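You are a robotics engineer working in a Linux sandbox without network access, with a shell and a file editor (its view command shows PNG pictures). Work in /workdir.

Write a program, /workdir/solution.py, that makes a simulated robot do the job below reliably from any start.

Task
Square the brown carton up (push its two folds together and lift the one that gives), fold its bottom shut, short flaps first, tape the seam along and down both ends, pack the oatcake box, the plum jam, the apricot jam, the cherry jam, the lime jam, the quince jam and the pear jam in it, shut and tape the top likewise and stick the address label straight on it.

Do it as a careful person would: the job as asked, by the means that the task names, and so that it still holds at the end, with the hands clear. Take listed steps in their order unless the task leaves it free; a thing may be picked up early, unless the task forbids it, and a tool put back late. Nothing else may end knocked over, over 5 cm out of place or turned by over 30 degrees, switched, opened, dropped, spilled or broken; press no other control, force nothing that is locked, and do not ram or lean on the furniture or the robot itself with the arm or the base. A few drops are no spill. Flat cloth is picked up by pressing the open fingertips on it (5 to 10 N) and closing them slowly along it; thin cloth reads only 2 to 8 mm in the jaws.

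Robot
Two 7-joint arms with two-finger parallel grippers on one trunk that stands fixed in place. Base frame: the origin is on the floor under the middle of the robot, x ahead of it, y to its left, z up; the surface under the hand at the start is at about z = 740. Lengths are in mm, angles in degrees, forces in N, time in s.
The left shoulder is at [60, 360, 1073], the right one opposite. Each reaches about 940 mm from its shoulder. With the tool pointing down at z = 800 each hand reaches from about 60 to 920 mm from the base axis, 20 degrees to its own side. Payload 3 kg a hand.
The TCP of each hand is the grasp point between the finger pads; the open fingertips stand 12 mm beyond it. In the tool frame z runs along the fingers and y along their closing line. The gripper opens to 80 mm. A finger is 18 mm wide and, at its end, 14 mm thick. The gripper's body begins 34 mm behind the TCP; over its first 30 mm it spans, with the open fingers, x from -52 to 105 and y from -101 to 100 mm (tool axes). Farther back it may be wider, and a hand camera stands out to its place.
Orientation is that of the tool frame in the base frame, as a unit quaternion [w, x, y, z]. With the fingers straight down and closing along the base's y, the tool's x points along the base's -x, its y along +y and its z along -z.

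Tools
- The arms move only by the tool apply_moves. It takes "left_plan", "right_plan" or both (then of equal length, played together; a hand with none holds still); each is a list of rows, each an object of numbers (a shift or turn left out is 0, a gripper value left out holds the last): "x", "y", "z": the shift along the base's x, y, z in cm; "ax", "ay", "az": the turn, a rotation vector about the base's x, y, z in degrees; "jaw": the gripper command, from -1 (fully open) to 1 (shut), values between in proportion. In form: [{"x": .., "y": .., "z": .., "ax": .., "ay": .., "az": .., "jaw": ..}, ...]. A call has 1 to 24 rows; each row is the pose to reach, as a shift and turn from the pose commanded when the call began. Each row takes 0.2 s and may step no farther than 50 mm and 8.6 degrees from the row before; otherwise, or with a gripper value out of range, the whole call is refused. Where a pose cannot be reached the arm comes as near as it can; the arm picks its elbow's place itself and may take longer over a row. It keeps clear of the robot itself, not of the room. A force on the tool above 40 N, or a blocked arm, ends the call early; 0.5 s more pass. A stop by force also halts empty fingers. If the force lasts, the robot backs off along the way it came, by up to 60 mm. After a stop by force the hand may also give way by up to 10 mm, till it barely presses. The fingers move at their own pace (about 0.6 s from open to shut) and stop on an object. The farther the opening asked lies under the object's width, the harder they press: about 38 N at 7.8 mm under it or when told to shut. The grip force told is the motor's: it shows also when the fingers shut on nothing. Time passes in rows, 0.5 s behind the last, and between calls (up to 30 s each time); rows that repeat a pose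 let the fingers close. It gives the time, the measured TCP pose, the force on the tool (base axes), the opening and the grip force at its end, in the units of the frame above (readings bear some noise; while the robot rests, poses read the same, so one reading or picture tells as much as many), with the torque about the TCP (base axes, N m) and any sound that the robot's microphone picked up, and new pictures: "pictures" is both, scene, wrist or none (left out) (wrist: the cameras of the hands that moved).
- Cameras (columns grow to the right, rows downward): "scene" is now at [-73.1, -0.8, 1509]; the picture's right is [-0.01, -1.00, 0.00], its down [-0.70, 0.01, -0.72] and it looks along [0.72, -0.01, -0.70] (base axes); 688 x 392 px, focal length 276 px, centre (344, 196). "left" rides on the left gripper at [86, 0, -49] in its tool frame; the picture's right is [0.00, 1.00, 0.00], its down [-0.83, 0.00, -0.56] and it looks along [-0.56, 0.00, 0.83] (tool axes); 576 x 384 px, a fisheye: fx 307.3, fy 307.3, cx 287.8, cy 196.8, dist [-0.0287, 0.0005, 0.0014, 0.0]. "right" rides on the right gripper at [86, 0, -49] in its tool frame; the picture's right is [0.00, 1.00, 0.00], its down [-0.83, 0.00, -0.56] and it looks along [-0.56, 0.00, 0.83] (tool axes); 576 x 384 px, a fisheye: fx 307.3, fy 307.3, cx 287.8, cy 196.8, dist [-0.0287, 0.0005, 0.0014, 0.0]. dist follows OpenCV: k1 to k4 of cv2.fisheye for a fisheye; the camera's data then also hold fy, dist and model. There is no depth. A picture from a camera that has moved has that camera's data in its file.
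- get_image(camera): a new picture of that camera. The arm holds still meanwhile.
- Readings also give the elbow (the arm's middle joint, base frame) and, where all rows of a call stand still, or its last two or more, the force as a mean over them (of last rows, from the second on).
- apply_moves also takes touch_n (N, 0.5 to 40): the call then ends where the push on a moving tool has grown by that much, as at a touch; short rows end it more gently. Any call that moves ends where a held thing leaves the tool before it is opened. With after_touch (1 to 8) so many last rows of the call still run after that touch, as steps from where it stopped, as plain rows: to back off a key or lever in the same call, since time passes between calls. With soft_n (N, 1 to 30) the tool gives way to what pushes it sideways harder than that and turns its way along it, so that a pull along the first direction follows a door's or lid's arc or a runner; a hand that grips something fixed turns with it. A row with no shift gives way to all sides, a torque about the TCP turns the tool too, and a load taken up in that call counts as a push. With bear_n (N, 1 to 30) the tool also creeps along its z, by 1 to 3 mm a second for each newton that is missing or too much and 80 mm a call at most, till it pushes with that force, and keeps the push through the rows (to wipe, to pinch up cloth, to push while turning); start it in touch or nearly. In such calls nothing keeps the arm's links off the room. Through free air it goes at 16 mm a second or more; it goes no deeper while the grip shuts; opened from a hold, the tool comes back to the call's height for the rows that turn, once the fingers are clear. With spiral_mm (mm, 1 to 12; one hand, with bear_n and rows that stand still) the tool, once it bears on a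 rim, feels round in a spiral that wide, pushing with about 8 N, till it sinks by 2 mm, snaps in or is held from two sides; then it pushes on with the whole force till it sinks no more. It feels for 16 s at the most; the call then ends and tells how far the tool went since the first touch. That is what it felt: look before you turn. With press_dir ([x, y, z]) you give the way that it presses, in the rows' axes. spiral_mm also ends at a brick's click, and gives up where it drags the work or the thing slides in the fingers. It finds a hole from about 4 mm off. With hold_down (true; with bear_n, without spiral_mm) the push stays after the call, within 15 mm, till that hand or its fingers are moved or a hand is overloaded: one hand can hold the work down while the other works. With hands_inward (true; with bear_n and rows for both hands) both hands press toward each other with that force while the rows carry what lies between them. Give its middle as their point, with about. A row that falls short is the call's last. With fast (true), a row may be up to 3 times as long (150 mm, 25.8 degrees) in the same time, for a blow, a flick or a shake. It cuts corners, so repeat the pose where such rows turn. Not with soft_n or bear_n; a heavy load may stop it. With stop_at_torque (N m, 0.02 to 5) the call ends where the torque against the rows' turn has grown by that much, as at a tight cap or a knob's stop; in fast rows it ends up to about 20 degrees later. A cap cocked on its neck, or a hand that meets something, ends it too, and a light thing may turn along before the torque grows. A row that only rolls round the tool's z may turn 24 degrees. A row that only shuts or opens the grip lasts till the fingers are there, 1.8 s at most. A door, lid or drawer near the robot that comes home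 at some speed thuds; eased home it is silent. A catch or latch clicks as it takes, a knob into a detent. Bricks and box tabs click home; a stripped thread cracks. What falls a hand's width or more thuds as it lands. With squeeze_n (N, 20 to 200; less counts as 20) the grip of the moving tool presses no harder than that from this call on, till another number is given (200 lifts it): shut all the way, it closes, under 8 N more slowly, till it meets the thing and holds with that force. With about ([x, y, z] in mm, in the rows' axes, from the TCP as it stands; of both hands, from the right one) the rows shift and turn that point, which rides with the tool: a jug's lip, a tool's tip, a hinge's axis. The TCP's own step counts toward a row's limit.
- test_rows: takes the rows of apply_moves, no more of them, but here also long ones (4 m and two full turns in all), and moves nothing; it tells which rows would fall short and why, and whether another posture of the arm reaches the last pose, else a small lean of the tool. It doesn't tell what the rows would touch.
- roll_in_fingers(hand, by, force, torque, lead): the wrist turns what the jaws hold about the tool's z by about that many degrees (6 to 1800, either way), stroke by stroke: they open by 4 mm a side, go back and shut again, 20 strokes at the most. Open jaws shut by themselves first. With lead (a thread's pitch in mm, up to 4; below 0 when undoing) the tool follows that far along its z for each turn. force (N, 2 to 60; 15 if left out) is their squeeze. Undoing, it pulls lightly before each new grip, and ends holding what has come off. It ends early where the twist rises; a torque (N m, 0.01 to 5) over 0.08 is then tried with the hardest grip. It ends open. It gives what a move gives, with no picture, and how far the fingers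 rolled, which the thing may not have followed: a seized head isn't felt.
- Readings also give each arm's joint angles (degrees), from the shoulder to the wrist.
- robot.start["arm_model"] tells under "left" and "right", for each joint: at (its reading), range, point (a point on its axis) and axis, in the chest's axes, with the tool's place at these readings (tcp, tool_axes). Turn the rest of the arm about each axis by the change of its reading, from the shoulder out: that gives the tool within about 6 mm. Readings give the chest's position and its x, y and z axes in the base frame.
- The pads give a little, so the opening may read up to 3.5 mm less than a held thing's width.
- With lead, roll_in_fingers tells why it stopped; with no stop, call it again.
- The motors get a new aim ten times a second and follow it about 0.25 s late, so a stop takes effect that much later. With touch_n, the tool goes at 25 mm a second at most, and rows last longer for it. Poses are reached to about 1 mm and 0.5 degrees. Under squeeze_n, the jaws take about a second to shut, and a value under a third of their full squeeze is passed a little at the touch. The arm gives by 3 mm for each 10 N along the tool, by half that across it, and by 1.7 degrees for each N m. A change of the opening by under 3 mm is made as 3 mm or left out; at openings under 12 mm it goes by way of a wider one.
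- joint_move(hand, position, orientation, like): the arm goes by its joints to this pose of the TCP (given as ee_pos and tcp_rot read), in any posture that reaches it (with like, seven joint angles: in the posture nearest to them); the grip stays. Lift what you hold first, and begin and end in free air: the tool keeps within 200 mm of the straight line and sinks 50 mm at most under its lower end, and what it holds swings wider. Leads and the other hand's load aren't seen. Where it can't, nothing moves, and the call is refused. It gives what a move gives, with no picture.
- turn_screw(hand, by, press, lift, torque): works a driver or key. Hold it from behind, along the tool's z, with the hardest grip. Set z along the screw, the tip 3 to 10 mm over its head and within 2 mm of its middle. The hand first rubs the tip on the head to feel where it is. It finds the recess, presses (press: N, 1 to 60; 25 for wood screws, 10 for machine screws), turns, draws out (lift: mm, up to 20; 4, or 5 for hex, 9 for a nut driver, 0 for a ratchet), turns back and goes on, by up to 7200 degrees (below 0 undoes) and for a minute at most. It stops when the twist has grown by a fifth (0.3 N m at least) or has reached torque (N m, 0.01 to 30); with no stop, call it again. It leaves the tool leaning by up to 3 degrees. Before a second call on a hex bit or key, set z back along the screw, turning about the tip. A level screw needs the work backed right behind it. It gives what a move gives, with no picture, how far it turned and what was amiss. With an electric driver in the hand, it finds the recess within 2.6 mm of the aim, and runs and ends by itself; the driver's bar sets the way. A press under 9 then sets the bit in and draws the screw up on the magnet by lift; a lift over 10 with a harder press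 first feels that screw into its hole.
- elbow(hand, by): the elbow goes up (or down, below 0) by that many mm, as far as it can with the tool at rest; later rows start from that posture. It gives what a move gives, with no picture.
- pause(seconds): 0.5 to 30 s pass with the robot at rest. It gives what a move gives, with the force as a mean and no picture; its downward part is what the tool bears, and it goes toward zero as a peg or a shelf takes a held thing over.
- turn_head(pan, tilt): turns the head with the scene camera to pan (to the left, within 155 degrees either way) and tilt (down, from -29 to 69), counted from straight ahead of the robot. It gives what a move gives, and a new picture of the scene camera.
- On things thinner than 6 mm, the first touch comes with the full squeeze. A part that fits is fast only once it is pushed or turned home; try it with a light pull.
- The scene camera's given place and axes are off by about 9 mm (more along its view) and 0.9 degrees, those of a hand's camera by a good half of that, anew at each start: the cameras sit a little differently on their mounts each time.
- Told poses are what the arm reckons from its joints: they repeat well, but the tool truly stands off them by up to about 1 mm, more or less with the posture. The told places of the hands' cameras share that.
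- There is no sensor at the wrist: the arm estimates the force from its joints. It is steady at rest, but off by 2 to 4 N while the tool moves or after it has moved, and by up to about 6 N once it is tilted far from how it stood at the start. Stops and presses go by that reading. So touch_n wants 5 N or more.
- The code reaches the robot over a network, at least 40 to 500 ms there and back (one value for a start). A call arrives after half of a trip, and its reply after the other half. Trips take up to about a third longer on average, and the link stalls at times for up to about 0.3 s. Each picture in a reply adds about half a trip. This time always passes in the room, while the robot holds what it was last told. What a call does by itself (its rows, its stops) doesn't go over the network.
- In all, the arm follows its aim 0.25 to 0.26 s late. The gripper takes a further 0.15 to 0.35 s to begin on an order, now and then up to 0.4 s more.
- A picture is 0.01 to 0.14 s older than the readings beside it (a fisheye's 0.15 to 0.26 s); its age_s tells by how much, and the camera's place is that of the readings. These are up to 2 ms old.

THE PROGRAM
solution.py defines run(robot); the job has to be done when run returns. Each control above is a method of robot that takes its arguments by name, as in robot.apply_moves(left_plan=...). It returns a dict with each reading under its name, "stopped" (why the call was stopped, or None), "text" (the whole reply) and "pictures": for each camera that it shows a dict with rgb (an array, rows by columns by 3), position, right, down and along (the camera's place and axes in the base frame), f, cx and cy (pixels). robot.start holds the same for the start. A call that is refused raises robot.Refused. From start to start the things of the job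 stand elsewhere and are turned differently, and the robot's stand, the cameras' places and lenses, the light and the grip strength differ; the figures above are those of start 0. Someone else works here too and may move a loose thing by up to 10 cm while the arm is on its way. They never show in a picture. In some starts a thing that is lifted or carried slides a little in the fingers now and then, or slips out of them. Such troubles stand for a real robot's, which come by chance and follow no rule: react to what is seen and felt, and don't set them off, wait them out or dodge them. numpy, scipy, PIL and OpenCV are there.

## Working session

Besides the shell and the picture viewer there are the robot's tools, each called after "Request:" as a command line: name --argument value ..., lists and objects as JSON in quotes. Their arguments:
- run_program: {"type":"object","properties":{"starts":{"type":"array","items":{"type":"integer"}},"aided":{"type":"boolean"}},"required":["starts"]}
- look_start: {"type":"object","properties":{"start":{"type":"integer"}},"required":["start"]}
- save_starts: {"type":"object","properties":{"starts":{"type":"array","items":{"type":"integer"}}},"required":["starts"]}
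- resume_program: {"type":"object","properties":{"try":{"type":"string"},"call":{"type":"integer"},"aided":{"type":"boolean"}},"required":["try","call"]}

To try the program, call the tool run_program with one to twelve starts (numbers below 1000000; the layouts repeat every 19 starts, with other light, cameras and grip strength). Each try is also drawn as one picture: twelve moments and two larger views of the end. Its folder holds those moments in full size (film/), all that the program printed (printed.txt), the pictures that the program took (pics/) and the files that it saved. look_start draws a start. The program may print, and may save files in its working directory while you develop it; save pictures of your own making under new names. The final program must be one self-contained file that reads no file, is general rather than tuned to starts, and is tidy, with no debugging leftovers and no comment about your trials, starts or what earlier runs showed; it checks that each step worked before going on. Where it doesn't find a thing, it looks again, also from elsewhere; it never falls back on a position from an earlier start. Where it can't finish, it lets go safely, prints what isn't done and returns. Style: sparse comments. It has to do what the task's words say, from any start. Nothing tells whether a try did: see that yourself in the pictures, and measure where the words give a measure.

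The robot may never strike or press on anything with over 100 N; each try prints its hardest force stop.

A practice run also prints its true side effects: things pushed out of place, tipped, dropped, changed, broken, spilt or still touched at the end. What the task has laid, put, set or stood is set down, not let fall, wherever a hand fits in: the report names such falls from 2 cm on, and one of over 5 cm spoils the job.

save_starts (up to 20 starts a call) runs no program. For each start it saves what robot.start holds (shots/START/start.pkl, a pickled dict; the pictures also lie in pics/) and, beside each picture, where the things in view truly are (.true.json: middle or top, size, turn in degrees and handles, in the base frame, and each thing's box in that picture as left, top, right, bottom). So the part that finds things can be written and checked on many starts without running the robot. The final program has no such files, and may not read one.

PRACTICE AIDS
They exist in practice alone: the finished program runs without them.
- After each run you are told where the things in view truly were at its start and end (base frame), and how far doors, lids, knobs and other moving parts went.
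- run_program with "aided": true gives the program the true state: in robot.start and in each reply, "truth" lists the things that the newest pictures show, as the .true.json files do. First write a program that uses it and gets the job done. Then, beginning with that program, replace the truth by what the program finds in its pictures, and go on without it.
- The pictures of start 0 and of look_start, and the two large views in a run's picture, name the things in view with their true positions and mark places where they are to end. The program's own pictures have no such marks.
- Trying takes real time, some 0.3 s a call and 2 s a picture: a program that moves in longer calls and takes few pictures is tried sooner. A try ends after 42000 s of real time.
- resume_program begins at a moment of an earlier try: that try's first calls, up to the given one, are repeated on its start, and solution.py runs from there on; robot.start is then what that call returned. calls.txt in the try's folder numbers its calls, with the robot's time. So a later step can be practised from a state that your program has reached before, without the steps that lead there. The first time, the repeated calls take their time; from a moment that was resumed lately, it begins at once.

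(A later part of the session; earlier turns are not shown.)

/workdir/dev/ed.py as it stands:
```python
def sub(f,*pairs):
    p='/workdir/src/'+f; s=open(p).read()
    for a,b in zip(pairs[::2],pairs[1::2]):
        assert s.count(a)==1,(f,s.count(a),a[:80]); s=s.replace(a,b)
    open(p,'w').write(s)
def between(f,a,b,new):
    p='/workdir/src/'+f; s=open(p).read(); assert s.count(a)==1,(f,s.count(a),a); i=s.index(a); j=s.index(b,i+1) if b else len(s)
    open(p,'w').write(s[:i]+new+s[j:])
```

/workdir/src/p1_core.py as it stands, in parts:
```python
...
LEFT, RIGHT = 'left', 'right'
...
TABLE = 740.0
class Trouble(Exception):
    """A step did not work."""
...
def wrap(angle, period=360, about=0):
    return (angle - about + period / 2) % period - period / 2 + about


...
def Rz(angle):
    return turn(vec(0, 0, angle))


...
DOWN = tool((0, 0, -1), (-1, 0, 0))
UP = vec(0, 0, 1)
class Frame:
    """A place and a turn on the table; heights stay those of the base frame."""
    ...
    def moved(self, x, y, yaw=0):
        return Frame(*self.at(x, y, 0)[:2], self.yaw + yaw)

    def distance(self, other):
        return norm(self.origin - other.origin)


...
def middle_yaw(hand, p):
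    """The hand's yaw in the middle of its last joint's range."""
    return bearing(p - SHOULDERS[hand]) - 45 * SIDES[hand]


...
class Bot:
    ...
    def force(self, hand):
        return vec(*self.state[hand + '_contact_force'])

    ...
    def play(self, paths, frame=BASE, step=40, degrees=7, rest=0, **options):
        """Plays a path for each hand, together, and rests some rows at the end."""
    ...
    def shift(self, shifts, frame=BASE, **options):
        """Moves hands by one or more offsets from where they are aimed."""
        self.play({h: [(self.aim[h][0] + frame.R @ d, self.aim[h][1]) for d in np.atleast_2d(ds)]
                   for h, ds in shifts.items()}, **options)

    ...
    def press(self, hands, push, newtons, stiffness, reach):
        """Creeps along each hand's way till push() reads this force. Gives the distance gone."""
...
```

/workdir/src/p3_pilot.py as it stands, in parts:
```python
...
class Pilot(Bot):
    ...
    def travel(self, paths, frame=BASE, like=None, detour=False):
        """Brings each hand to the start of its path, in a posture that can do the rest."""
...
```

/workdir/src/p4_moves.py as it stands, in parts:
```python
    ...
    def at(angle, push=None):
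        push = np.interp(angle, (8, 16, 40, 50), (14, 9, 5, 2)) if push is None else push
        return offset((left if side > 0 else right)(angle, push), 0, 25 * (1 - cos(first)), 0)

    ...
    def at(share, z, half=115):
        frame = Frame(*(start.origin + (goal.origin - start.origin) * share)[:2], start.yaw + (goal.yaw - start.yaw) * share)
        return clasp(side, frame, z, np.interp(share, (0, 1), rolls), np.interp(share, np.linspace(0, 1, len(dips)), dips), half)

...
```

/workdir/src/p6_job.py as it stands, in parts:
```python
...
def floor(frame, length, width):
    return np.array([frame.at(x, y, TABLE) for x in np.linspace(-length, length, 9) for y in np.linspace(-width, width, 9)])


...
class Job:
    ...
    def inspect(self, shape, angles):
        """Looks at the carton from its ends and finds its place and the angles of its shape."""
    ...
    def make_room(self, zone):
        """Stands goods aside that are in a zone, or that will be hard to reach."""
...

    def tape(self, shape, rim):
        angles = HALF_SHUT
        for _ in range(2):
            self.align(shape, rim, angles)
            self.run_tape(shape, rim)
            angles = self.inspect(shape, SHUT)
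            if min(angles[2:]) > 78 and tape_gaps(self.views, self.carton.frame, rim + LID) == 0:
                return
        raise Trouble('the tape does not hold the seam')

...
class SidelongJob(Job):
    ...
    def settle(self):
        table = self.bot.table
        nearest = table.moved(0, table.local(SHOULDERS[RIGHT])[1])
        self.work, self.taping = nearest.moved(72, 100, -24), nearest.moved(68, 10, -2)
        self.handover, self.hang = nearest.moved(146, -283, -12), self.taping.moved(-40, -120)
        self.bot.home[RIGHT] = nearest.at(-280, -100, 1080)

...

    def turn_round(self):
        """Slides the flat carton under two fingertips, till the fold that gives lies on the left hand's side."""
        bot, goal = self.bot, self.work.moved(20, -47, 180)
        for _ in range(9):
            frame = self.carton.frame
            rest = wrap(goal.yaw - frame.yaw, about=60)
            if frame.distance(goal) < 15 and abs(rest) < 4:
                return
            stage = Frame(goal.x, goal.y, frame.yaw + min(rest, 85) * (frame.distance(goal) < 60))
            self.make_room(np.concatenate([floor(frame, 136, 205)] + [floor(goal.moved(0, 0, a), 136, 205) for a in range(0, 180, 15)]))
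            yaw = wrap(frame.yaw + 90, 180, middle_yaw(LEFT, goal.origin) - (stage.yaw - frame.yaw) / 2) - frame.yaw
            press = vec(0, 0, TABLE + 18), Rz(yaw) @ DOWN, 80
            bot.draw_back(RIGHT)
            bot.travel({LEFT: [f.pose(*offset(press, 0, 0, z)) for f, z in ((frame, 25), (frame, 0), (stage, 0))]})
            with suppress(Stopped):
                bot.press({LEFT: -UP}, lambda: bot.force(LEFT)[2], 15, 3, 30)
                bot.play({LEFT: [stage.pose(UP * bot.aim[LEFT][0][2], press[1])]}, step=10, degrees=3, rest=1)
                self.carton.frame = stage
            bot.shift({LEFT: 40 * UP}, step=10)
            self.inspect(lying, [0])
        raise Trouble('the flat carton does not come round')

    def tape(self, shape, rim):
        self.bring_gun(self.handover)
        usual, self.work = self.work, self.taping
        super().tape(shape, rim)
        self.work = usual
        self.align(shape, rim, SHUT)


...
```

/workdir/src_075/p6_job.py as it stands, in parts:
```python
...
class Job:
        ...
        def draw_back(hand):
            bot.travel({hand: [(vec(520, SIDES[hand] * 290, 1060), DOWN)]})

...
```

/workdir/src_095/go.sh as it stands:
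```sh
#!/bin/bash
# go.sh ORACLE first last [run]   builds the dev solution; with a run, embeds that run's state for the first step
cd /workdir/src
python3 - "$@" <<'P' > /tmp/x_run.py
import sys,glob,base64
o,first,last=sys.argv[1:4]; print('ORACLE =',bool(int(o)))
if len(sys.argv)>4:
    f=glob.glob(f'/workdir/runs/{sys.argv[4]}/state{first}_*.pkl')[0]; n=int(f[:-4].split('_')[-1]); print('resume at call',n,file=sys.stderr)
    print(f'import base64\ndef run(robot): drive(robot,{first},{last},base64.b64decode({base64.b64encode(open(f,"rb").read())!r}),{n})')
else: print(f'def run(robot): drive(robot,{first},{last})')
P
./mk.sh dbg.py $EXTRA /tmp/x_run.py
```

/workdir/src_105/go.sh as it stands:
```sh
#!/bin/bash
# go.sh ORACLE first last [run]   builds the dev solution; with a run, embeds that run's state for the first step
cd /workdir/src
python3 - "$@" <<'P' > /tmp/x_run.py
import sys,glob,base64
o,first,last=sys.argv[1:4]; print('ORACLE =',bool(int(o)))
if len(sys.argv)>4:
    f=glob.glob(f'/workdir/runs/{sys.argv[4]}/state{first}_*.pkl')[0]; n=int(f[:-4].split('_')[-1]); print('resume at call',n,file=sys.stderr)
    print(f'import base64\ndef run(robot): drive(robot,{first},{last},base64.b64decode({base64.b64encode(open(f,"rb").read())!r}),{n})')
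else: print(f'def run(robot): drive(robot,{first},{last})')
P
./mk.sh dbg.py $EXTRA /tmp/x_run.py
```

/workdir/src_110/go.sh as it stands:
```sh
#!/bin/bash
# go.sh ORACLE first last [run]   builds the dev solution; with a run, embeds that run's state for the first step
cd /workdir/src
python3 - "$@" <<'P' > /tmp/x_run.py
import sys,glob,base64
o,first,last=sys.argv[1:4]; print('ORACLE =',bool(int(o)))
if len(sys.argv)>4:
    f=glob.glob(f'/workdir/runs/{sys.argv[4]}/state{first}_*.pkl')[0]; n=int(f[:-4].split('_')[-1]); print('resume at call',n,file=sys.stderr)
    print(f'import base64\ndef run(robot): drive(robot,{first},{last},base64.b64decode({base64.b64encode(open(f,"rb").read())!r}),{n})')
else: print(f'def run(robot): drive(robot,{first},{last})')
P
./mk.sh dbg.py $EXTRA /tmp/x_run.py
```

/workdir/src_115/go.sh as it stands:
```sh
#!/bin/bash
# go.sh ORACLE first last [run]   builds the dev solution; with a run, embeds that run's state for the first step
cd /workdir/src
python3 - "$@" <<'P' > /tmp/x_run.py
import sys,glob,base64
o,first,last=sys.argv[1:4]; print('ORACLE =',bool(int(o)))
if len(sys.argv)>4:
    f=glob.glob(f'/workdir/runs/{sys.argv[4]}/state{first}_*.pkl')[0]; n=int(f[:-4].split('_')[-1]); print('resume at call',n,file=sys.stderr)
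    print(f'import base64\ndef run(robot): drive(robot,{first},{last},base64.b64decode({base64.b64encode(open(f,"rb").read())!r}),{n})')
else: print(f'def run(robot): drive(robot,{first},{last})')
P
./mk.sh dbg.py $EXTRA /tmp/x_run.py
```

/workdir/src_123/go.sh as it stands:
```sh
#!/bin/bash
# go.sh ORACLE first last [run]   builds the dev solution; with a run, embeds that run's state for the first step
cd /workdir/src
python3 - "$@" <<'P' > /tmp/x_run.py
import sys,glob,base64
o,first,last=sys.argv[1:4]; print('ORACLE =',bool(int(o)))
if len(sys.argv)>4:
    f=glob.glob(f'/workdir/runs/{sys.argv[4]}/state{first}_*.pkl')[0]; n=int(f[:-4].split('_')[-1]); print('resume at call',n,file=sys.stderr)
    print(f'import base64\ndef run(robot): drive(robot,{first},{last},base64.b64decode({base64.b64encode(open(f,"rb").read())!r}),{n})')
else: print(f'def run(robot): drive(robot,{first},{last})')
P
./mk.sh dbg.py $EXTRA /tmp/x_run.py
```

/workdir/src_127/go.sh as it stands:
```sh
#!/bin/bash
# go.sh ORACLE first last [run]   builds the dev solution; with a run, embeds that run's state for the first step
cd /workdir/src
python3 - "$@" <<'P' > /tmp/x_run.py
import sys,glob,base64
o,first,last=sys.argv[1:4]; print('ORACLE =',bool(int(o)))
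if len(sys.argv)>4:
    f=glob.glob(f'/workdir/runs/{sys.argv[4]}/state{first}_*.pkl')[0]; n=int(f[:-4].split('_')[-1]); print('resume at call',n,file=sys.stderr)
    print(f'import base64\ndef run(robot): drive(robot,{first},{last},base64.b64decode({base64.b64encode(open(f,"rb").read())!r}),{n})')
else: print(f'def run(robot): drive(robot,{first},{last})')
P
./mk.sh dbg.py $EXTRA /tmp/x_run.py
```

Request:
resume_program --try "129_start24" --call 20 --aided true

```text
start 24: the program ran to its end; ended at 608 s after 257 calls; force stops 0; side effects: none; picture: runs/130_start24/film.png
truly, at the start (base frame, mm): oatcake box middle [323.0, 628.0, 770.0], turned 107.0 degrees; brown carton inside top [558.0, 540.0, 828.0], turned -50.0 degrees; plum jam middle [411.0, 362.0, 772.0], turned -14.0 degrees; apricot jam middle [291.0, 507.0, 772.0], turned 135.0 degrees; cherry jam middle [255.0, 766.0, 772.0], turned 53.0 degrees; lime jam middle [709.0, 136.0, 772.0], turned 39.0 degrees; quince jam middle [807.0, 29.0, 772.0], turned 22.0 degrees; pear jam middle [735.0, 278.0, 772.0], turned -35.0 degrees; address label middle [444.0, 736.0, 815.0], turned -50.0 degrees; brown carton left bottom flap middle [500.0, 538.0, 749.0], turned to 0.0 degrees (shut 90.0, open 0.0); brown carton front bottom flap middle [520.0, 508.0, 742.0], turned to 0.0 degrees (shut 90.0, open 0.0); brown carton left wall middle [570.0, 595.0, 749.0], turned to 2.0 degrees (shut 90.0, open 0.0); label feeder middle [464.0, 753.0, 777.0], turned -50.0 degrees; brown carton left top flap middle [639.0, 653.0, 749.0], turned to 0.0 degrees (shut 90.0, open 0.0); brown carton back bottom flap middle [629.0, 378.0, 752.0], turned to 0.0 degrees (shut 90.0, open 0.0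); brown carton front top flap middle [664.0, 628.0, 742.0], turned to 0.0 degrees (shut 90.0, open 0.0)
truly, at the end (base frame, mm): brown carton middle [630.0, 159.0, 742.0], turned 106.0 degrees; oatcake box middle [323.0, 628.0, 770.0], turned 107.0 degrees; brown carton inside top [673.0, 171.0, 828.0], turned 106.0 degrees; plum jam middle [377.0, 521.0, 772.0], turned 1.0 degrees; apricot jam middle [166.0, 702.0, 772.0], turned 149.0 degrees; cherry jam middle [255.0, 766.0, 772.0], turned 53.0 degrees; lime jam middle [387.0, 903.0, 772.0], turned 54.0 degrees; quince jam middle [311.0, 844.0, 772.0], turned 97.0 degrees; pear jam middle [396.0, 826.0, 772.0], turned -80.0 degrees; address label middle [444.0, 736.0, 815.0], turned -50.0 degrees; brown carton left wall middle [640.0, 125.0, 749.0], turned to 2.0 degrees (shut 90.0, open 0.0); brown carton right wall middle [573.0, 356.0, 745.0], turned to 2.0 degrees (shut 90.0, open 0.0); brown carton left bottom flap middle [727.0, 150.0, 749.0], turned to 0.0 degrees (shut 90.0, open 0.0); brown carton right top flap middle [487.0, 331.0, 745.0], turned to -0.0 degrees (shut 90.0, open 0.0); brown carton left top flap middle [554.0, 100.0, 749.0], turned to 0.0 degrees (shut 90.0, open 0.0); brown carton back wall middle [583.0, 322.0, 752.0], turned to 178.0 degrees (shut 90.0, open 0.0)
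truly, parts that move: brown carton left bottom flap turns from 90 (shut) to 0 (open) degrees: 0 at the start, 0 to 0 on the way, 0 at the end; brown carton front bottom flap turns from 90 (shut) to 0 (open) degrees: 0 at the start, 0 to 0 on the way, 0 at the end; brown carton left wall turns from 90 (shut) to 0 (open) degrees: 2 at the start, 2 to 2 on the way, 2 at the end; brown carton left top flap turns from 90 (shut) to 0 (open) degrees: 0 at the start, 0 to 0 on the way, 0 at the end; brown carton back bottom flap turns from 90 (shut) to 0 (open) degrees: 0 at the start, 0 to 0.4 on the way, 0.4 at the end; brown carton front top flap turns from 90 (shut) to 0 (open) degrees: 0 at the start, 0 to 0 on the way, 0 at the end; brown carton right bottom flap turns from 90 (shut) to 0 (open) degrees: -0 at the start, -0.1 to -0 on the way, -0.1 at the end; brown carton right wall turns from 90 (shut) to 0 (open) degrees: 2 at the start, 2 to 2 on the way, 2 at the end
FAIL 2 turning the flat carton 275 turn_round:2095 Trouble('the flat carton does not come round')
```

```bash
cd /workdir; python3 dev/lg.py 130 | tail -50 | cut -c1-330; python3 dev/lg.py 130 150 200 | cut -c1-260
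```

```text
20 STEP 1 bringing the tape gun near wall 0
25 refind tape gun True  moved 3.1 err [-0.6  1.6  0.1]
29 refind apricot jam True  moved 0.5 err [1.2 0.4 0. ]
42 refind lime jam True  moved 2.3 err [-0.  -0.3  0. ]
57 refind quince jam True  moved 2.7 err [ 0.1 -0.   0. ]
74 REFIND lime jam False  moved 0.0 err [ 0.5 -0.2  0. ]
79 refind tape gun True  moved 1.3 err [-0.7  0.3  0.3]
91 refind tape gun True  moved 2.0 err [-0.7  1.6 -0.5]
91 STEP 2 turning the flat carton wall 187
95 refind plum jam True  moved 0.8 err [-0.2 -0.4  0. ]
108 refind pear jam True  moved 1.8 err [-0.7 -0.8  0. ]
122 REFIND lime jam False  moved 0.0 err [ 0.5 -0.2  0. ]
122 REFIND pear jam False  moved 0.0 err [-1.  -0.4  0. ]
138 CARTON lying 2 guess (601.2, 242.9, 39.2) [0] got (611.8, 253.9, 38.9) [4] 0.82 true (613.0, 257.0, 39.3) [2] [2.0]
155 CARTON lying 2 guess (601.2, 242.9, 123.9) [0] got (587.0, 254.5, 131.3) [30] 0.37 true (587.0, 242.0, 66.0) [2] [2.0]
159 CARTON lying 2 guess (601.2, 242.9, 123.9) [0] got (581.2, 245.4, 123.9) [30] 0.43 true (426.9, 179.8, -24.3) [2] [2.0]
163 CARTON lying 2 guess (601.2, 242.9, 123.9) [0] got (583.3, 240.5, 66.2) [2] 0.83
180 CARTON lying 2 guess (601.2, 242.9, 151.2) [0] got (584.2, 241.9, 156.9) [26] 0.39 true (482.9, 91.0, 7.5) [2] [2.0]
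184 CARTON lying 2 guess (601.2, 242.9, 151.2) [0] got (583.1, 225.4, 97.9) [2] 0.83 true (482.9, 91.0, 7.5) [2] [2.0]
200 CARTON lying 2 guess (601.2, 242.9, 182.9) [0] got (597.1, 221.1, 134.4) [2] 0.83 true (597.4, 50.9, 43.8) [2] [2.0]
215 CARTON lying 2 guess (601.2, 242.9, 200.6) [0] got (605.7, 225.6, 160.6) [2] 0.84 true (681.7, 71.5, 70.1) [2] [2.0]
230 CARTON lying 2 guess (601.2, 242.9, 200.6) [0] got (606.3, 231.1, 173.3) [4] 0.84 true (608.0, 230.5, -187.2) [2] [2.0]
245 CARTON lying 2 guess (601.2, 242.9, 200.6) [0] got (605.3, 237.7, 186.2) [4] 0.83 true (608.0, 236.5, -173.8) [2] [2.0]
260 CARTON lying 2 guess (601.2, 242.9, 200.6) [0] got (604.6, 241.0, 193.2) [4] 0.83 true (607.0, 240.0, -167.0) [2] [2.0]
275 CARTON lying 2 guess (601.2, 242.9, 200.6) [0] got (603.5, 240.9, 196.3) [4] 0.82 true (606.5, 240.5, -163.8) [2] [2.0]
275 FAIL turn_round:2095 Trouble('the flat carton does not come round')
150 apply travel:796>glide:827>play:249 l[601 243 839]F[1 -1 -1]w80 r[457 -109 1080]F[1 0 0]w80 
151 apply travel:2214>travel:797>play:249 l[688 317 942]F[-2 0 -3]w80 r[394 104 1030]F[1 0 -1]w80 
152 apply travel:2214>travel:797>play:249 l[764 381 1030]F[-1 -3 -2]w80 r[394 104 1030]F[1 1 0]w80 
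153 pause inspect:1400>look:1296>rest:269 l[764 381 1030]F[-1 -3 -2]w80 r[394 104 1030]F[1 1 0]w80 
154 get_i turn_round:2094>inspect:1400>look:1297  
155 get_i turn_round:2094>inspect:1400>look:1297  
155 CARTON lying 2 guess (601.2, 242.9, 123.9) [0] got (587.0, 254.5, 131.3) [30] 0.37 true (587.0, 242.0, 66.0) [2] [2.0]
156 apply travel:2214>travel:797>play:249 l[734 380 1120]F[0 0 -2]w80 r[394 103 1121]F[0 0 -1]w80 
157 pause inspect:1400>look:1296>rest:269 l[734 380 1120]F[0 0 -1]w80 r[394 103 1120]F[0 0 -1]w80 
158 get_i turn_round:2094>inspect:1400>look:1297  
159 get_i turn_round:2094>inspect:1400>look:1297  
159 CARTON lying 2 guess (601.2, 242.9, 123.9) [0] got (581.2, 245.4, 123.9) [30] 0.43 true (426.9, 179.8, -24.3) [2] [2.0]
160 apply travel:2214>travel:797>play:249 l[703 380 1181]F[0 0 -2]w80 r[394 104 1180]F[0 -1 0]w80 
161 pause inspect:1400>look:1296>rest:269 l[704 380 1180]F[-1 0 -3]w80 r[394 104 1180]F[0 0 -1]w80 
162 get_i turn_round:2094>inspect:1400>look:1297  
163 get_i turn_round:2094>inspect:1400>look:1297  
163 CARTON lying 2 guess (601.2, 242.9, 123.9) [0] got (583.3, 240.5, 66.2) [2] 0.83
164 apply travel:2214>travel:797>play:249 l[704 379 1180]F[-1 0 -2]w80 r[456 -110 1080]F[2 0 0]w80 
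165 apply travel:2214>travel:797>play:249 l[583 240 783]F[0 0 0]w80 r[456 -111 1080]F[2 0 -1]w80 
166 apply press:301>shift:279>play:249 l[583 241 779]F[0 -1 0]w80 r[456 -110 1080]F[2 0 -1]w80 
167 apply press:301>shift:279>play:249 l[584 240 776]F[0 -2 0]w80 r[456 -110 1080]F[2 0 -1]w80 
168 apply press:301>shift:279>play:249 l[583 241 771]F[0 -2 2]w80 r[456 -110 1080]F[2 0 -1]w80 
169 apply press:301>shift:279>play:249 l[583 241 767]F[-1 -2 0]w80 r[456 -110 1080]F[2 0 -1]w80 
170 apply press:301>shift:279>play:249 l[583 241 765]F[-2 0 5]w80 r[456 -110 1080]F[2 0 -1]w80 
171 apply press:301>shift:279>play:249 l[584 241 765]F[-6 1 13]w80 r[456 -111 1080]F[2 0 -1]w80 
172 apply turn_round:2091>play:249 l[595 241 765]F[3 3 10]w80 r[456 -111 1080]F[2 1 0]w80 
173 apply turn_round:2091>play:249 l[603 244 765]F[0 0 12]w79 r[456 -111 1080]F[1 1 -1]w80 
174 apply turn_round:2093>shift:279>play:249 l[601 243 800]F[1 -1 0]w80 r[456 -111 1080]F[1 1 -1]w80 
175 apply travel:796>glide:827>play:249 l[601 243 839]F[0 0 -2]w80 r[456 -111 1080]F[2 0 -1]w80 
176 apply travel:2214>travel:797>play:249 l[666 360 942]F[0 1 0]w80 r[481 23 1030]F[2 0 -1]w80 
177 apply travel:2214>travel:797>play:249 l[722 461 1030]F[-1 -1 0]w80 r[481 24 1030]F[1 1 0]w80 
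178 pause inspect:1400>look:1296>rest:269 l[722 462 1030]F[-1 -1 0]w80 r[480 23 1030]F[1 0 0]w80 
179 get_i turn_round:2094>inspect:1400>look:1297  
180 get_i turn_round:2094>inspect:1400>look:1297  
180 CARTON lying 2 guess (601.2, 242.9, 151.2) [0] got (584.2, 241.9, 156.9) [26] 0.39 true (482.9, 91.0, 7.5) [2] [2.0]
181 apply travel:2214>travel:797>play:249 l[722 462 1121]F[0 1 0]w80 r[481 23 1120]F[1 0 0]w80 
182 pause inspect:1400>look:1296>rest:269 l[722 462 1120]F[0 1 -1]w80 r[481 24 1120]F[2 0 0]w80 
183 get_i turn_round:2094>inspect:1400>look:1297  
184 get_i turn_round:2094>inspect:1400>look:1297  
184 CARTON lying 2 guess (601.2, 242.9, 151.2) [0] got (583.1, 225.4, 97.9) [2] 0.83 true (482.9, 91.0, 7.5) [2] [2.0]
185 apply travel:2214>travel:797>play:249 l[722 462 1120]F[2 -1 1]w80 r[456 -109 1080]F[0 2 0]w80 
186 apply travel:2214>travel:797>play:249 l[582 225 784]F[2 -2 0]w80 r[456 -110 1080]F[1 1 0]w80 
187 apply press:301>shift:279>play:249 l[582 225 779]F[0 -2 1]w80 r[456 -109 1080]F[1 1 0]w80 
188 apply press:301>shift:279>play:249 l[583 226 775]F[2 -2 1]w80 r[456 -109 1080]F[1 1 0]w80 
189 apply press:301>shift:279>play:249 l[583 225 772]F[0 1 0]w80 r[456 -109 1080]F[1 1 0]w80 
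190 apply press:301>shift:279>play:249 l[583 226 767]F[0 -1 0]w80 r[456 -109 1080]F[1 1 0]w80 
191 apply press:301>shift:279>play:249 l[583 226 765]F[-3 -2 5]w80 r[456 -110 1080]F[1 1 0]w80 
192 apply press:301>shift:279>play:249 l[583 226 765]F[-6 -1 13]w80 r[455 -110 1080]F[1 1 0]w80 
193 apply turn_round:2091>play:249 l[594 234 765]F[0 0 10]w80 r[456 -110 1080]F[1 1 -1]w80 
194 apply turn_round:2091>play:249 l[602 242 765]F[-3 0 10]w80 r[456 -110 1080]F[0 1 -1]w80 
195 apply turn_round:2093>shift:279>play:249 l[600 243 800]F[0 0 -3]w80 r[456 -109 1080]F[1 1 -1]w80 
196 apply travel:796>glide:827>play:249 l[601 243 840]F[0 -2 -2]w80 r[456 -109 1080]F[1 0 0]w80 
197 apply travel:2214>travel:797>play:249 l[588 492 1030]F[-2 -1 0]w80 r[613 -6 1030]F[1 0 0]w80 
198 pause inspect:1400>look:1296>rest:269 l[588 492 1030]F[-2 -1 0]w80 r[613 -6 1030]F[1 0 0]w80 
199 get_i turn_round:2094>inspect:1400>look:1297  
200 get_i turn_round:2094>inspect:1400>look:1297  
200 CARTON lying 2 guess (601.2, 242.9, 182.9) [0] got (597.1, 221.1, 134.4) [2] 0.83 true (597.4, 50.9, 43.8) [2] [2.0]
```

View /workdir/runs/130_start24/film.png

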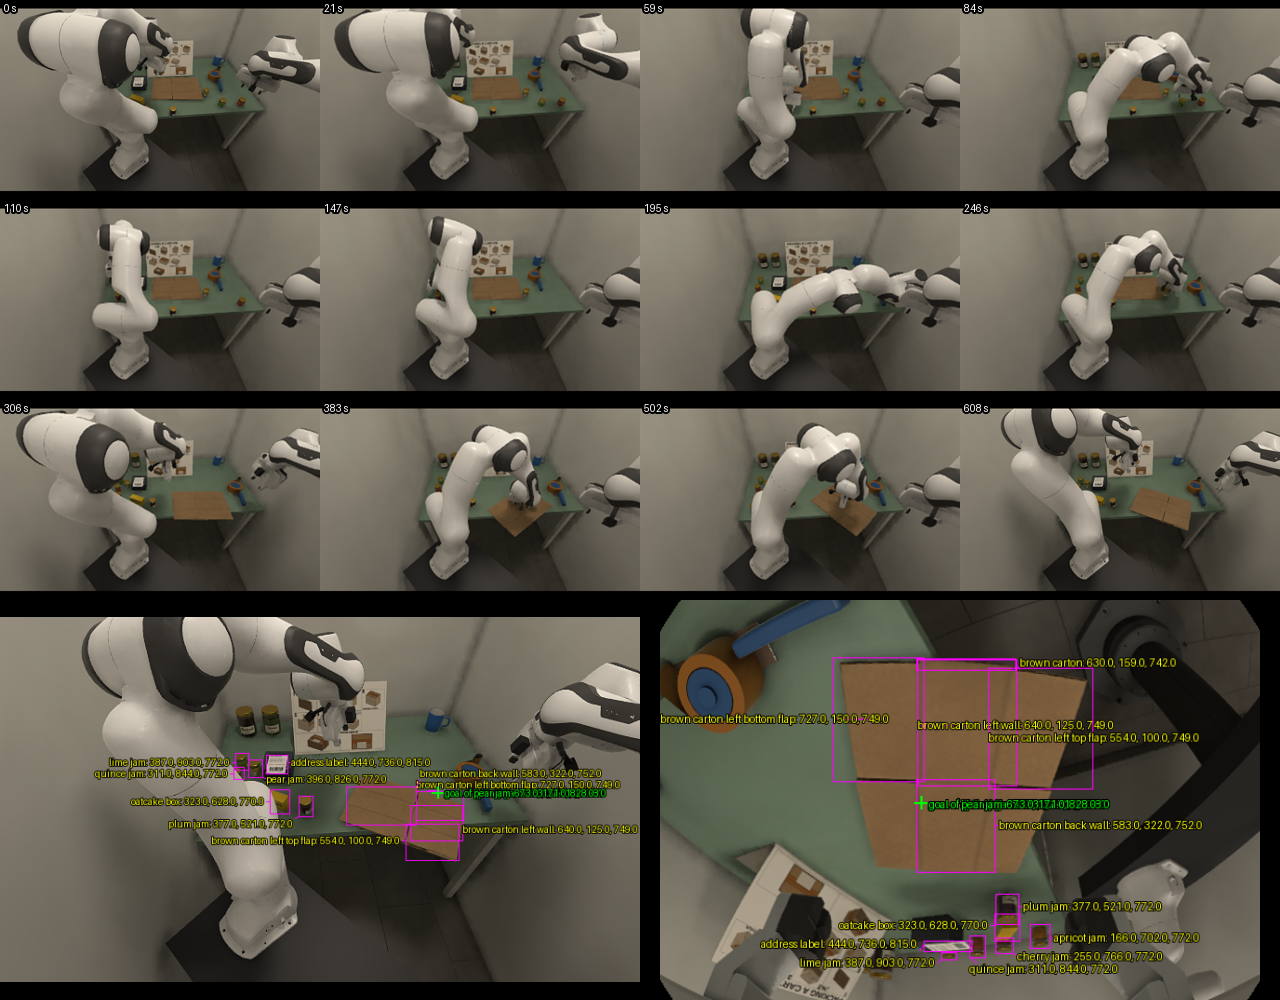

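```bash
cd /workdir/dev; cat > e.py <<'E'
from ed import *
between('p6_job.py',"    def turn_round(self):","    def tape(self, shape, rim):\n        self.bring_gun",'''    def turn_round(self):
        """Slides the flat carton under two fingertips, till the fold that gives lies on the left hand's side.
        They slip on the card, so it follows only a part of their twist."""
        bot, goal = self.bot, self.work.moved(20, -47, 180)
        for _ in range(14):
            frame = self.carton.frame
            rest = wrap(goal.yaw - frame.yaw, about=60)
            if frame.distance(goal) < 15 and abs(rest) < 5:
                return
            self.make_room(np.concatenate([floor(frame, 136, 205)] + [floor(goal.moved(0, 0, a), 136, 205) for a in range(0, 180, 15)]))
            twist = min(2 * rest, 120) * (frame.distance(goal) < 60)
            first, last = (Rz(middle_yaw(LEFT, goal.origin) + share * twist) @ DOWN for share in (-.5, .5))
            bot.draw_back(RIGHT)
            bot.travel({LEFT: [(frame.at(0, 0, TABLE + 43), first, 80), (goal.at(0, 0, TABLE + 25), last)]})
            with suppress(Stopped):
                bot.press({LEFT: -UP}, lambda: bot.force(LEFT)[2], 15, 3, 30)
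                bot.play({LEFT: [(goal.at(0, 0, bot.aim[LEFT][0][2]), last)]}, step=10, degrees=3, rest=1)
                self.carton.frame = Frame(goal.x, goal.y, frame.yaw + twist / 2)
            bot.shift({LEFT: 40 * UP}, step=10)
            self.inspect(lying, [0])
        raise Trouble('the flat carton does not come round')

''')
sub('p6_job.py',"nearest.at(-280, -100, 1080)","nearest.at(-320, -180, 1080)")
E
python3 e.py; cd ../src; ./go.sh 0 2 4 130_start24; cd ../dev; (V=1 A=1 N=40 OMP_NUM_THREADS=1 python3 fake.py 5 > /tmp/f5.txt 2>&1 &)
```

```text
resume at call 91
```

Request:
resume_program --try "130_start24" --call 91 --aided true

```text
start 24: the program ran to its end; ended at 652 s after 182 calls; force stops 0; side effects: none; picture: runs/131_start24/film.png
truly, at the start (base frame, mm): oatcake box middle [323.0, 628.0, 770.0], turned 107.0 degrees; brown carton inside top [558.0, 540.0, 828.0], turned -50.0 degrees; plum jam middle [411.0, 362.0, 772.0], turned -14.0 degrees; apricot jam middle [291.0, 507.0, 772.0], turned 135.0 degrees; cherry jam middle [255.0, 766.0, 772.0], turned 53.0 degrees; lime jam middle [709.0, 136.0, 772.0], turned 39.0 degrees; quince jam middle [807.0, 29.0, 772.0], turned 22.0 degrees; pear jam middle [735.0, 278.0, 772.0], turned -35.0 degrees; address label middle [444.0, 736.0, 815.0], turned -50.0 degrees; brown carton left bottom flap middle [500.0, 538.0, 749.0], turned to 0.0 degrees (shut 90.0, open 0.0); brown carton front bottom flap middle [520.0, 508.0, 742.0], turned to 0.0 degrees (shut 90.0, open 0.0); brown carton left wall middle [570.0, 595.0, 749.0], turned to 2.0 degrees (shut 90.0, open 0.0); label feeder middle [464.0, 753.0, 777.0], turned -50.0 degrees; brown carton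 left top flap middle [639.0, 653.0, 749.0], turned to 0.0 degrees (shut 90.0, open 0.0); brown carton back bottom flap middle [629.0, 378.0, 752.0], turned to 0.0 degrees (shut 90.0, open 0.0); brown carton front top flap middle [664.0, 628.0, 742.0], turned to 0.0 degrees (shut 90.0, open 0.0)
truly, at the end (base frame, mm): brown carton middle [649.0, 310.0, 876.0], turned 111.0 degrees; oatcake box middle [323.0, 628.0, 770.0], turned 107.0 degrees; brown carton inside top [567.0, 280.0, 921.0], turned 111.0 degrees; plum jam middle [752.0, 557.0, 772.0], turned 1.0 degrees; apricot jam middle [166.0, 702.0, 772.0], turned 149.0 degrees; cherry jam middle [255.0, 766.0, 772.0], turned 53.0 degrees; address label middle [444.0, 736.0, 815.0], turned -50.0 degrees; brown carton left bottom flap middle [610.0, 166.0, 966.0], turned to 0.0 degrees (shut 90.0, open 0.0); brown carton right bottom flap middle [524.0, 394.0, 966.0], turned to -0.0 degrees (shut 90.0, open 0.0); brown carton left wall middle [610.0, 166.0, 876.0], turned to 89.5 degrees (shut 90.0, open 0.0); brown carton right wall middle [524.0, 394.0, 876.0], turned to 89.5 degrees (shut 90.0, open 0.0); brown carton back bottom flap middle [486.0, 250.0, 970.0], turned to 0.4 degrees (shut 90.0, open 0.0); brown carton front bottom flap middle [648.0, 310.0, 970.0], turned to 0.1 degrees (shut 90.0, open 0.0); brown carton back wall middle [485.0, 250.0, 876.0], turned to 90.5 degrees (shut 90.0, open 0.0); brown carton left top flap middle [610.0, 166.0, 787.0], turned to 0.0 degrees (shut 90.0, open 0.0); brown carton right top flap middle [524.0, 394.0, 787.0], turned to -0.1 degrees (shut 90.0, open 0.0)
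truly, parts that move: brown carton left bottom flap turns from 90 (shut) to 0 (open) degrees: 0 at the start, 0 to 0 on the way, 0 at the end; brown carton front bottom flap turns from 90 (shut) to 0 (open) degrees: 0 at the start, 0 to 0.1 on the way, 0.1 at the end; brown carton left wall turns from 90 (shut) to 0 (open) degrees: 2 at the start, 2 to 135 on the way, 89.5 at the end; brown carton left top flap turns from 90 (shut) to 0 (open) degrees: 0 at the start, 0 to 0 on the way, 0 at the end; brown carton back bottom flap turns from 90 (shut) to 0 (open) degrees: 0 at the start, 0 to 0.4 on the way, 0.4 at the end; brown carton front top flap turns from 90 (shut) to 0 (open) degrees: 0 at the start, 0 to 0 on the way, 0 at the end; brown carton right bottom flap turns from 90 (shut) to 0 (open) degrees: -0 at the start, -0 to -0 on the way, -0 at the end; brown carton right wall turns from 90 (shut) to 0 (open) degrees: 2 at the start, 2 to 135 on the way, 89.5 at the end
done 273 514
```

```bash
cd /workdir; python3 dev/lg.py 131 | tail -50 | cut -c1-330; grep -v "^[lr] " /tmp/f5.txt
```

```text
91 STEP 2 turning the flat carton wall 0
95 refind plum jam True  moved 1.0 err [-0.5  0.1  0. ]
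108 refind pear jam True  moved 1.7 err [-0.5 -0.9  0. ]
122 REFIND lime jam False  moved 0.0 err [ 0.5 -0.2  0. ]
122 REFIND pear jam False  moved 0.0 err [-1.  -0.4  0. ]
138 CARTON lying 2 guess (601.2, 242.9, 39.2) [0] got (609.0, 252.7, 39.1) [4] 0.82 true (610.5, 256.0, 39.4) [2] [2.0]
155 CARTON lying 2 guess (601.2, 242.9, 99.1) [0] got (610.5, 230.2, 74.3) [2] 0.8 true (611.5, 231.5, 73.8) [2] [2.0]
171 CARTON lying 2 guess (601.2, 242.9, 134.3) [0] got (613.8, 221.5, 101.2) [2] 0.82 true (616.0, 223.0, -259.4) [2] [2.0]
187 CARTON lying 2 guess (601.2, 242.9, 161.2) [0] got (622.1, 237.5, 165.5) [4] 0.82 true (624.0, 236.5, -194.0) [2] [2.0]
203 CARTON lying 2 guess (601.2, 242.9, 200.6) [0] got (617.5, 236.5, 191.0) [4] 0.83 true (620.5, 235.5, -168.7) [2] [2.0]
218 CARTON lying 2 guess (601.2, 242.9, 200.6) [0] got (606.6, 240.7, 202.4) [4] 0.82 true (610.0, 240.0, -157.5) [2] [2.0]
218 STEP 3 squaring the carton wall 327
223 refind plum jam True  moved 0.6 err [-0.9  0.   0. ]
242 REFIND lime jam False  moved 0.0 err [ 0.5 -0.2  0. ]
242 REFIND pear jam False  moved 0.0 err [-1.  -0.4  0. ]
242 REFIND plum jam False  moved 0.0 err [-2.  -3.9  0. ]
260 CARTON lying 2 guess (629.8, 300.1, 191.2) [85] got (632.2, 293.7, 191.6) [82] 0.68 true (633.5, 294.5, -168.4) [81] [81.4]
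260 STEP 4 standing it bottom up wall 461
5: t=1697 calls=640 jm=19 moved=8 longJM 488 left square:542>open_out:552>make_room:438>stand_at:109>travel:143
    longJM 369 left pack:717>stow:731>put:281>travel:143
    longJM 609 left stand_at:109>travel:143
```

View /workdir/runs/131_start24/film.png

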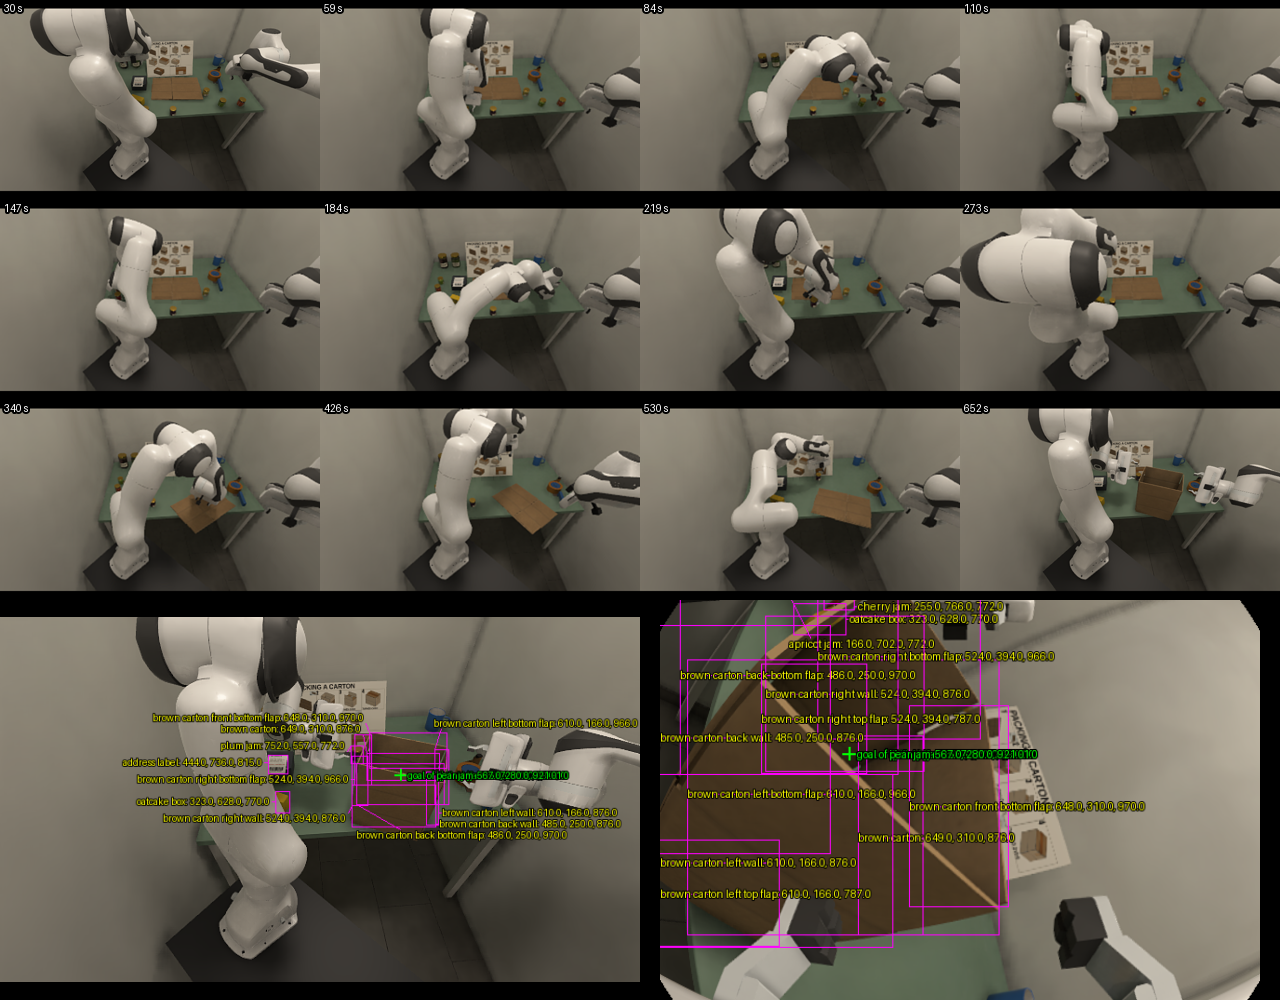

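```bash
cd /workdir/src; ./go.sh 0 5 99 131_start24
```

```text
resume at call 273
```

Request:
resume_program --try "131_start24" --call 273 --aided true

```text
start 24: the program ran to its end; ended at 2098 s after 553 calls; force stops 0; side effects: none; picture: runs/132_start24/film.png
truly, at the start (base frame, mm): oatcake box middle [323.0, 628.0, 770.0], turned 107.0 degrees; brown carton inside top [558.0, 540.0, 828.0], turned -50.0 degrees; plum jam middle [411.0, 362.0, 772.0], turned -14.0 degrees; apricot jam middle [291.0, 507.0, 772.0], turned 135.0 degrees; cherry jam middle [255.0, 766.0, 772.0], turned 53.0 degrees; lime jam middle [709.0, 136.0, 772.0], turned 39.0 degrees; quince jam middle [807.0, 29.0, 772.0], turned 22.0 degrees; pear jam middle [735.0, 278.0, 772.0], turned -35.0 degrees; address label middle [444.0, 736.0, 815.0], turned -50.0 degrees; brown carton left bottom flap middle [500.0, 538.0, 749.0], turned to 0.0 degrees (shut 90.0, open 0.0); brown carton front bottom flap middle [520.0, 508.0, 742.0], turned to 0.0 degrees (shut 90.0, open 0.0); brown carton left wall middle [570.0, 595.0, 749.0], turned to 2.0 degrees (shut 90.0, open 0.0); label feeder middle [464.0, 753.0, 777.0], turned -50.0 degrees; brown carton left top flap middle [639.0, 653.0, 749.0], turned to 0.0 degrees (shut 90.0, open 0.0); brown carton back bottom flap middle [629.0, 378.0, 752.0], turned to 0.0 degrees (shut 90.0, open 0.0); brown carton front top flap middle [664.0, 628.0, 742.0], turned to 0.0 degrees (shut 90.0, open 0.0)
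truly, at the end (base frame, mm): brown carton middle [490.0, 249.0, 792.0], turned 110.0 degrees; address label middle [529.0, 260.0, 845.0], turned -159.0 degrees; brown carton left top flap middle [599.0, 206.0, 839.0], turned to 89.9 degrees (shut 90.0, open 0.0); brown carton left wall middle [614.0, 165.0, 792.0], turned to 89.9 degrees (shut 90.0, open 0.0); brown carton back top flap middle [612.0, 295.0, 843.0], turned to 90.1 degrees (shut 90.0, open 0.0); brown carton front top flap middle [531.0, 264.0, 843.0], turned to 90.1 degrees (shut 90.0, open 0.0); brown carton back wall middle [653.0, 310.0, 792.0], turned to 90.1 degrees (shut 90.0, open 0.0); label feeder middle [464.0, 752.0, 777.0], turned -50.0 degrees; brown carton right top flap middle [544.0, 353.0, 839.0], turned to 89.9 degrees (shut 90.0, open 0.0); brown carton right wall middle [529.0, 394.0, 792.0], turned to 89.9 degrees (shut 90.0, open 0.0)
truly, parts that move: brown carton left bottom flap turns from 90 (shut) to 0 (open) degrees: 0 at the start, 0 to 100.9 on the way, 89.7 at the end; brown carton front bottom flap turns from 90 (shut) to 0 (open) degrees: 0 at the start, 0 to 90 on the way, 90 at the end; brown carton left wall turns from 90 (shut) to 0 (open) degrees: 2 at the start, 2 to 135 on the way, 89.9 at the end; brown carton left top flap turns from 90 (shut) to 0 (open) degrees: 0 at the start, -112 to 100.8 on the way, 89.9 at the end; brown carton back bottom flap turns from 90 (shut) to 0 (open) degrees: 0 at the start, 0 to 90 on the way, 90 at the end; brown carton front top flap turns from 90 (shut) to 0 (open) degrees: 0 at the start, -37.8 to 90.3 on the way, 90.1 at the end; brown carton right bottom flap turns from 90 (shut) to 0 (open) degrees: -0 at the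 start, -0 to 101.3 on the way, 89.7 at the end; brown carton right wall turns from 90 (shut) to 0 (open) degrees: 2 at the start, 2 to 135 on the way, 89.9 at the end
done 826 1948
```

```bash
cd /workdir; python3 dev/lg.py 132 | tail -90 | cut -c1-260
```

```text
273 STEP 5 shutting the bottom wall 0
277 CARTON bottom 2 guess (565.9, 279.8, 20.6) [0, 0, 0, 0] got (565.9, 279.8, 20.0) [0, 0, 0, 0] 0.74 true (567.0, 280.0, -159.3) [0, 0, 0, 0] [89.5]
285 CARTON bottom 2 guess (565.9, 279.8, 20.0) [50, 50, 0, 0] got (565.1, 280.8, 20.6) [50, 48, 0, 0] 0.71 true (566.5, 280.0, -159.1) [51, 52, 0, 0] [89.0]
299 CARTON bottom 2 guess (565.1, 280.8, 20.6) [85, 85, 33, 33] got (565.8, 279.0, 19.9) [85, 85, 33, 35] 0.79 true (567.0, 280.5, -159.9) [86, 86, 33, 33] [89.9]
308 CARTON bottom 2 guess (565.8, 279.0, 19.9) [87, 87, 44, 44] got (566.3, 279.6, 20.1) [87, 87, 44, 46] 0.79 true (567.5, 280.5, -160.1) [87, 87, 45, 44] [89.8]
308 STEP 6 taping the bottom wall 119
312 refind tape gun True  moved 0.1 err [-0.6  1.6 -0.5]
328 CARTON bottom 2 guess (626.3, 213.0, 42.6) [87, 87, 44, 44] got (607.7, 194.9, 41.8) [86, 88, 48, 44] 0.74 true (609.5, 195.0, -137.8) [87, 87, 44, 44] [89.9]
335 refind tape gun True  moved 1.7 err [-1.7  0.4 -0.3]
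347 refind tape gun True  moved 1.4 err [-1.1 -0.1 -0.6]
357 MARGIN right 7 run_tape>handle>get_ready
400 refind tape gun True  moved 0.8 err [-1.2  0.7 -0.5]
412 CARTON bottom 2 guess (607.7, 194.9, 41.8) [90, 90, 90, 90] got (612.0, 188.0, 47.2) [90, 94, 92, 88] 0.72 true (612.5, 187.5, -132.7) [90, 90, 90, 90] [89.9]
414 MARGIN left 2 align>tumble>begin
414 MARGIN right 3 align>tumble>begin
426 CARTON bottom 2 guess (565.9, 279.8, 20.6) [90, 90, 90, 90] got (562.7, 276.9, 20.6) [70, 90, 90, 90] 0.73 true (564.0, 278.0, -159.3) [90, 90, 90, 90] [89.9]
426 STEP 7 turning it over wall 593
438 STEP 8 spreading the top flaps wall 645
443 CARTON top 2 guess (565.9, 279.8, 20.6) [0, 0, 0, 0] got (564.5, 278.0, 20.3) [0, 0, 0, -4] 0.71 true (565.0, 279.0, -159.3) [0, 0, -1, -1] [89.9]
451 CARTON top 2 guess (564.5, 278.0, 20.3) [-58, -58, 0, -4] got (562.7, 276.5, 20.1) [-60, -60, -2, -2] 0.7 true (565.0, 278.0, -159.8) [-59, -59, -1, -1] [89.9]
459 CARTON top 2 guess (562.7, 276.5, 20.1) [-58, -58, -18, -18] got (560.3, 275.6, 14.7) [-60, -60, -18, -18] 0.66 true (561.5, 275.5, -165.0) [-59, -59, -17, -19] [89.9]
459 STEP 9 packing wall 701
463 refind oatcake box True  moved 0.6 err [ 0.3  1.  -0.2]
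479 refind plum jam True  moved 4.8 err [0.3 0.3 0. ]
500 refind apricot jam True  moved 0.7 err [0.3 0.5 0. ]
518 refind cherry jam True  moved 0.3 err [-0.1  0.6  0. ]
536 refind lime jam True  moved 0.4 err [ 0.2 -0.1  0. ]
542 MARGIN left 6 <lambda>>stow>put
552 refind quince jam True  moved 0.6 err [-0.1 -0.   0. ]
570 refind pear jam True  moved 0.3 err [-0.7 -0.5  0. ]
579 MARGIN left 9 <lambda>>stow>put
586 STEP 10 shutting the top wall 1079
590 CARTON top 2 guess (560.3, 275.6, 14.7) [-58, -58, -18, -18] got (561.2, 275.0, 14.7) [-60, -60, -18, -16] 0.62 true (562.0, 276.0, -165.3) [-59, -59, -16, -19] [89.9]
599 CARTON top 2 guess (561.2, 275.0, 14.7) [50, 50, -18, -16] got (561.1, 275.4, 14.7) [44, 42, -20, -16] 0.68 true (562.0, 276.0, -165.3) [44, 48, -16, -19] [89.9]
613 CARTON top 2 guess (561.1, 275.4, 14.7) [85, 85, 33, 33] got (560.3, 275.2, 14.6) [84, 85, 33, 33] 0.77 true (561.5, 275.0, -165.5) [86, 86, 33, 32] [89.9]
622 CARTON top 2 guess (560.3, 275.2, 14.6) [87, 87, 44, 44] got (560.3, 273.6, 14.0) [84, 84, 44, 44] 0.79 true (561.5, 275.0, -165.5) [87, 87, 44, 44] [89.9]
622 STEP 11 taping the top wall 1215
626 refind tape gun True  moved 1.4 err [-0.5  0.7 -0.8]
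643 CARTON top 2 guess (626.3, 213.0, 42.6) [87, 87, 44, 44] got (601.4, 189.1, 41.4) [86, 84, 44, 46] 0.77 true (603.0, 190.0, -138.3) [87, 87, 44, 44] [89.9]
651 refind tape gun True  moved 1.1 err [-0.8 -0.4 -0.5]
663 refind tape gun True  moved 0.5 err [-0.7  1.3  0.4]
675 MARGIN right 3 run_tape>handle>get_ready
692 MARGIN left -4 tape>run_tape>begin
714 tape:1834>run_tape:1892>mind_elbow:859 left hand out of reach, approached as far as the arm can: row 1
726 refind tape gun True  moved 0.5 err [-1.4  0.6  0.2]
739 CARTON top 2 guess (601.4, 189.1, 41.4) [90, 90, 90, 90] got (602.1, 187.6, 41.7) [92, 112, 86, 86] 0.82 true (603.5, 189.0, -138.2) [90, 90, 90, 90] [89.9]
753 CARTON top 2 guess (565.9, 279.8, 20.6) [90, 90, 90, 90] got (570.9, 277.8, 20.0) [90, 92, 88, 88] 0.85 true (572.0, 279.0, -159.3) [90, 90, 90, 90] [89.9]
753 STEP 12 sticking the label on wall 1768
759 REFIND label True  moved 3.1 err [ 2.5  2.  -0.2]
765 REFIND label False  moved 0.0 err [49.4  1.9 -0.2]
769 MARGIN left 6 stick_label>lay_label>begin
783 CARTON top 2 guess (570.9, 277.8, 20.0) [90, 90, 90, 90] got (570.7, 278.5, 20.2) [88, 108, 84, 84] 0.74 true (571.5, 279.5, -159.6) [90, 90, 90, 90] [89.9]
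798 CARTON top 2 guess (570.7, 278.5, 20.2) [90, 90, 90, 90] got (570.2, 279.6, 20.2) [86, 108, 84, 88] 0.73 true (571.5, 279.5, -159.6) [90, 90, 90, 90] [89.9]
798 STEP 13 putting the tape gun back wall 1911
803 refind tape gun True  moved 0.8 err [-0.5  0.9 -0.8]
808 refind tape gun True  moved 1.4 err [-1.1 -0.3 -0.4]
820 refind tape gun True  moved 1.1 err [-0.8  1.4 -0. ]
820 STEP 14 drawing the hands back wall 1940
826 REFIND label False  moved 0.0 err [-477.6   93.   -71.2]
```

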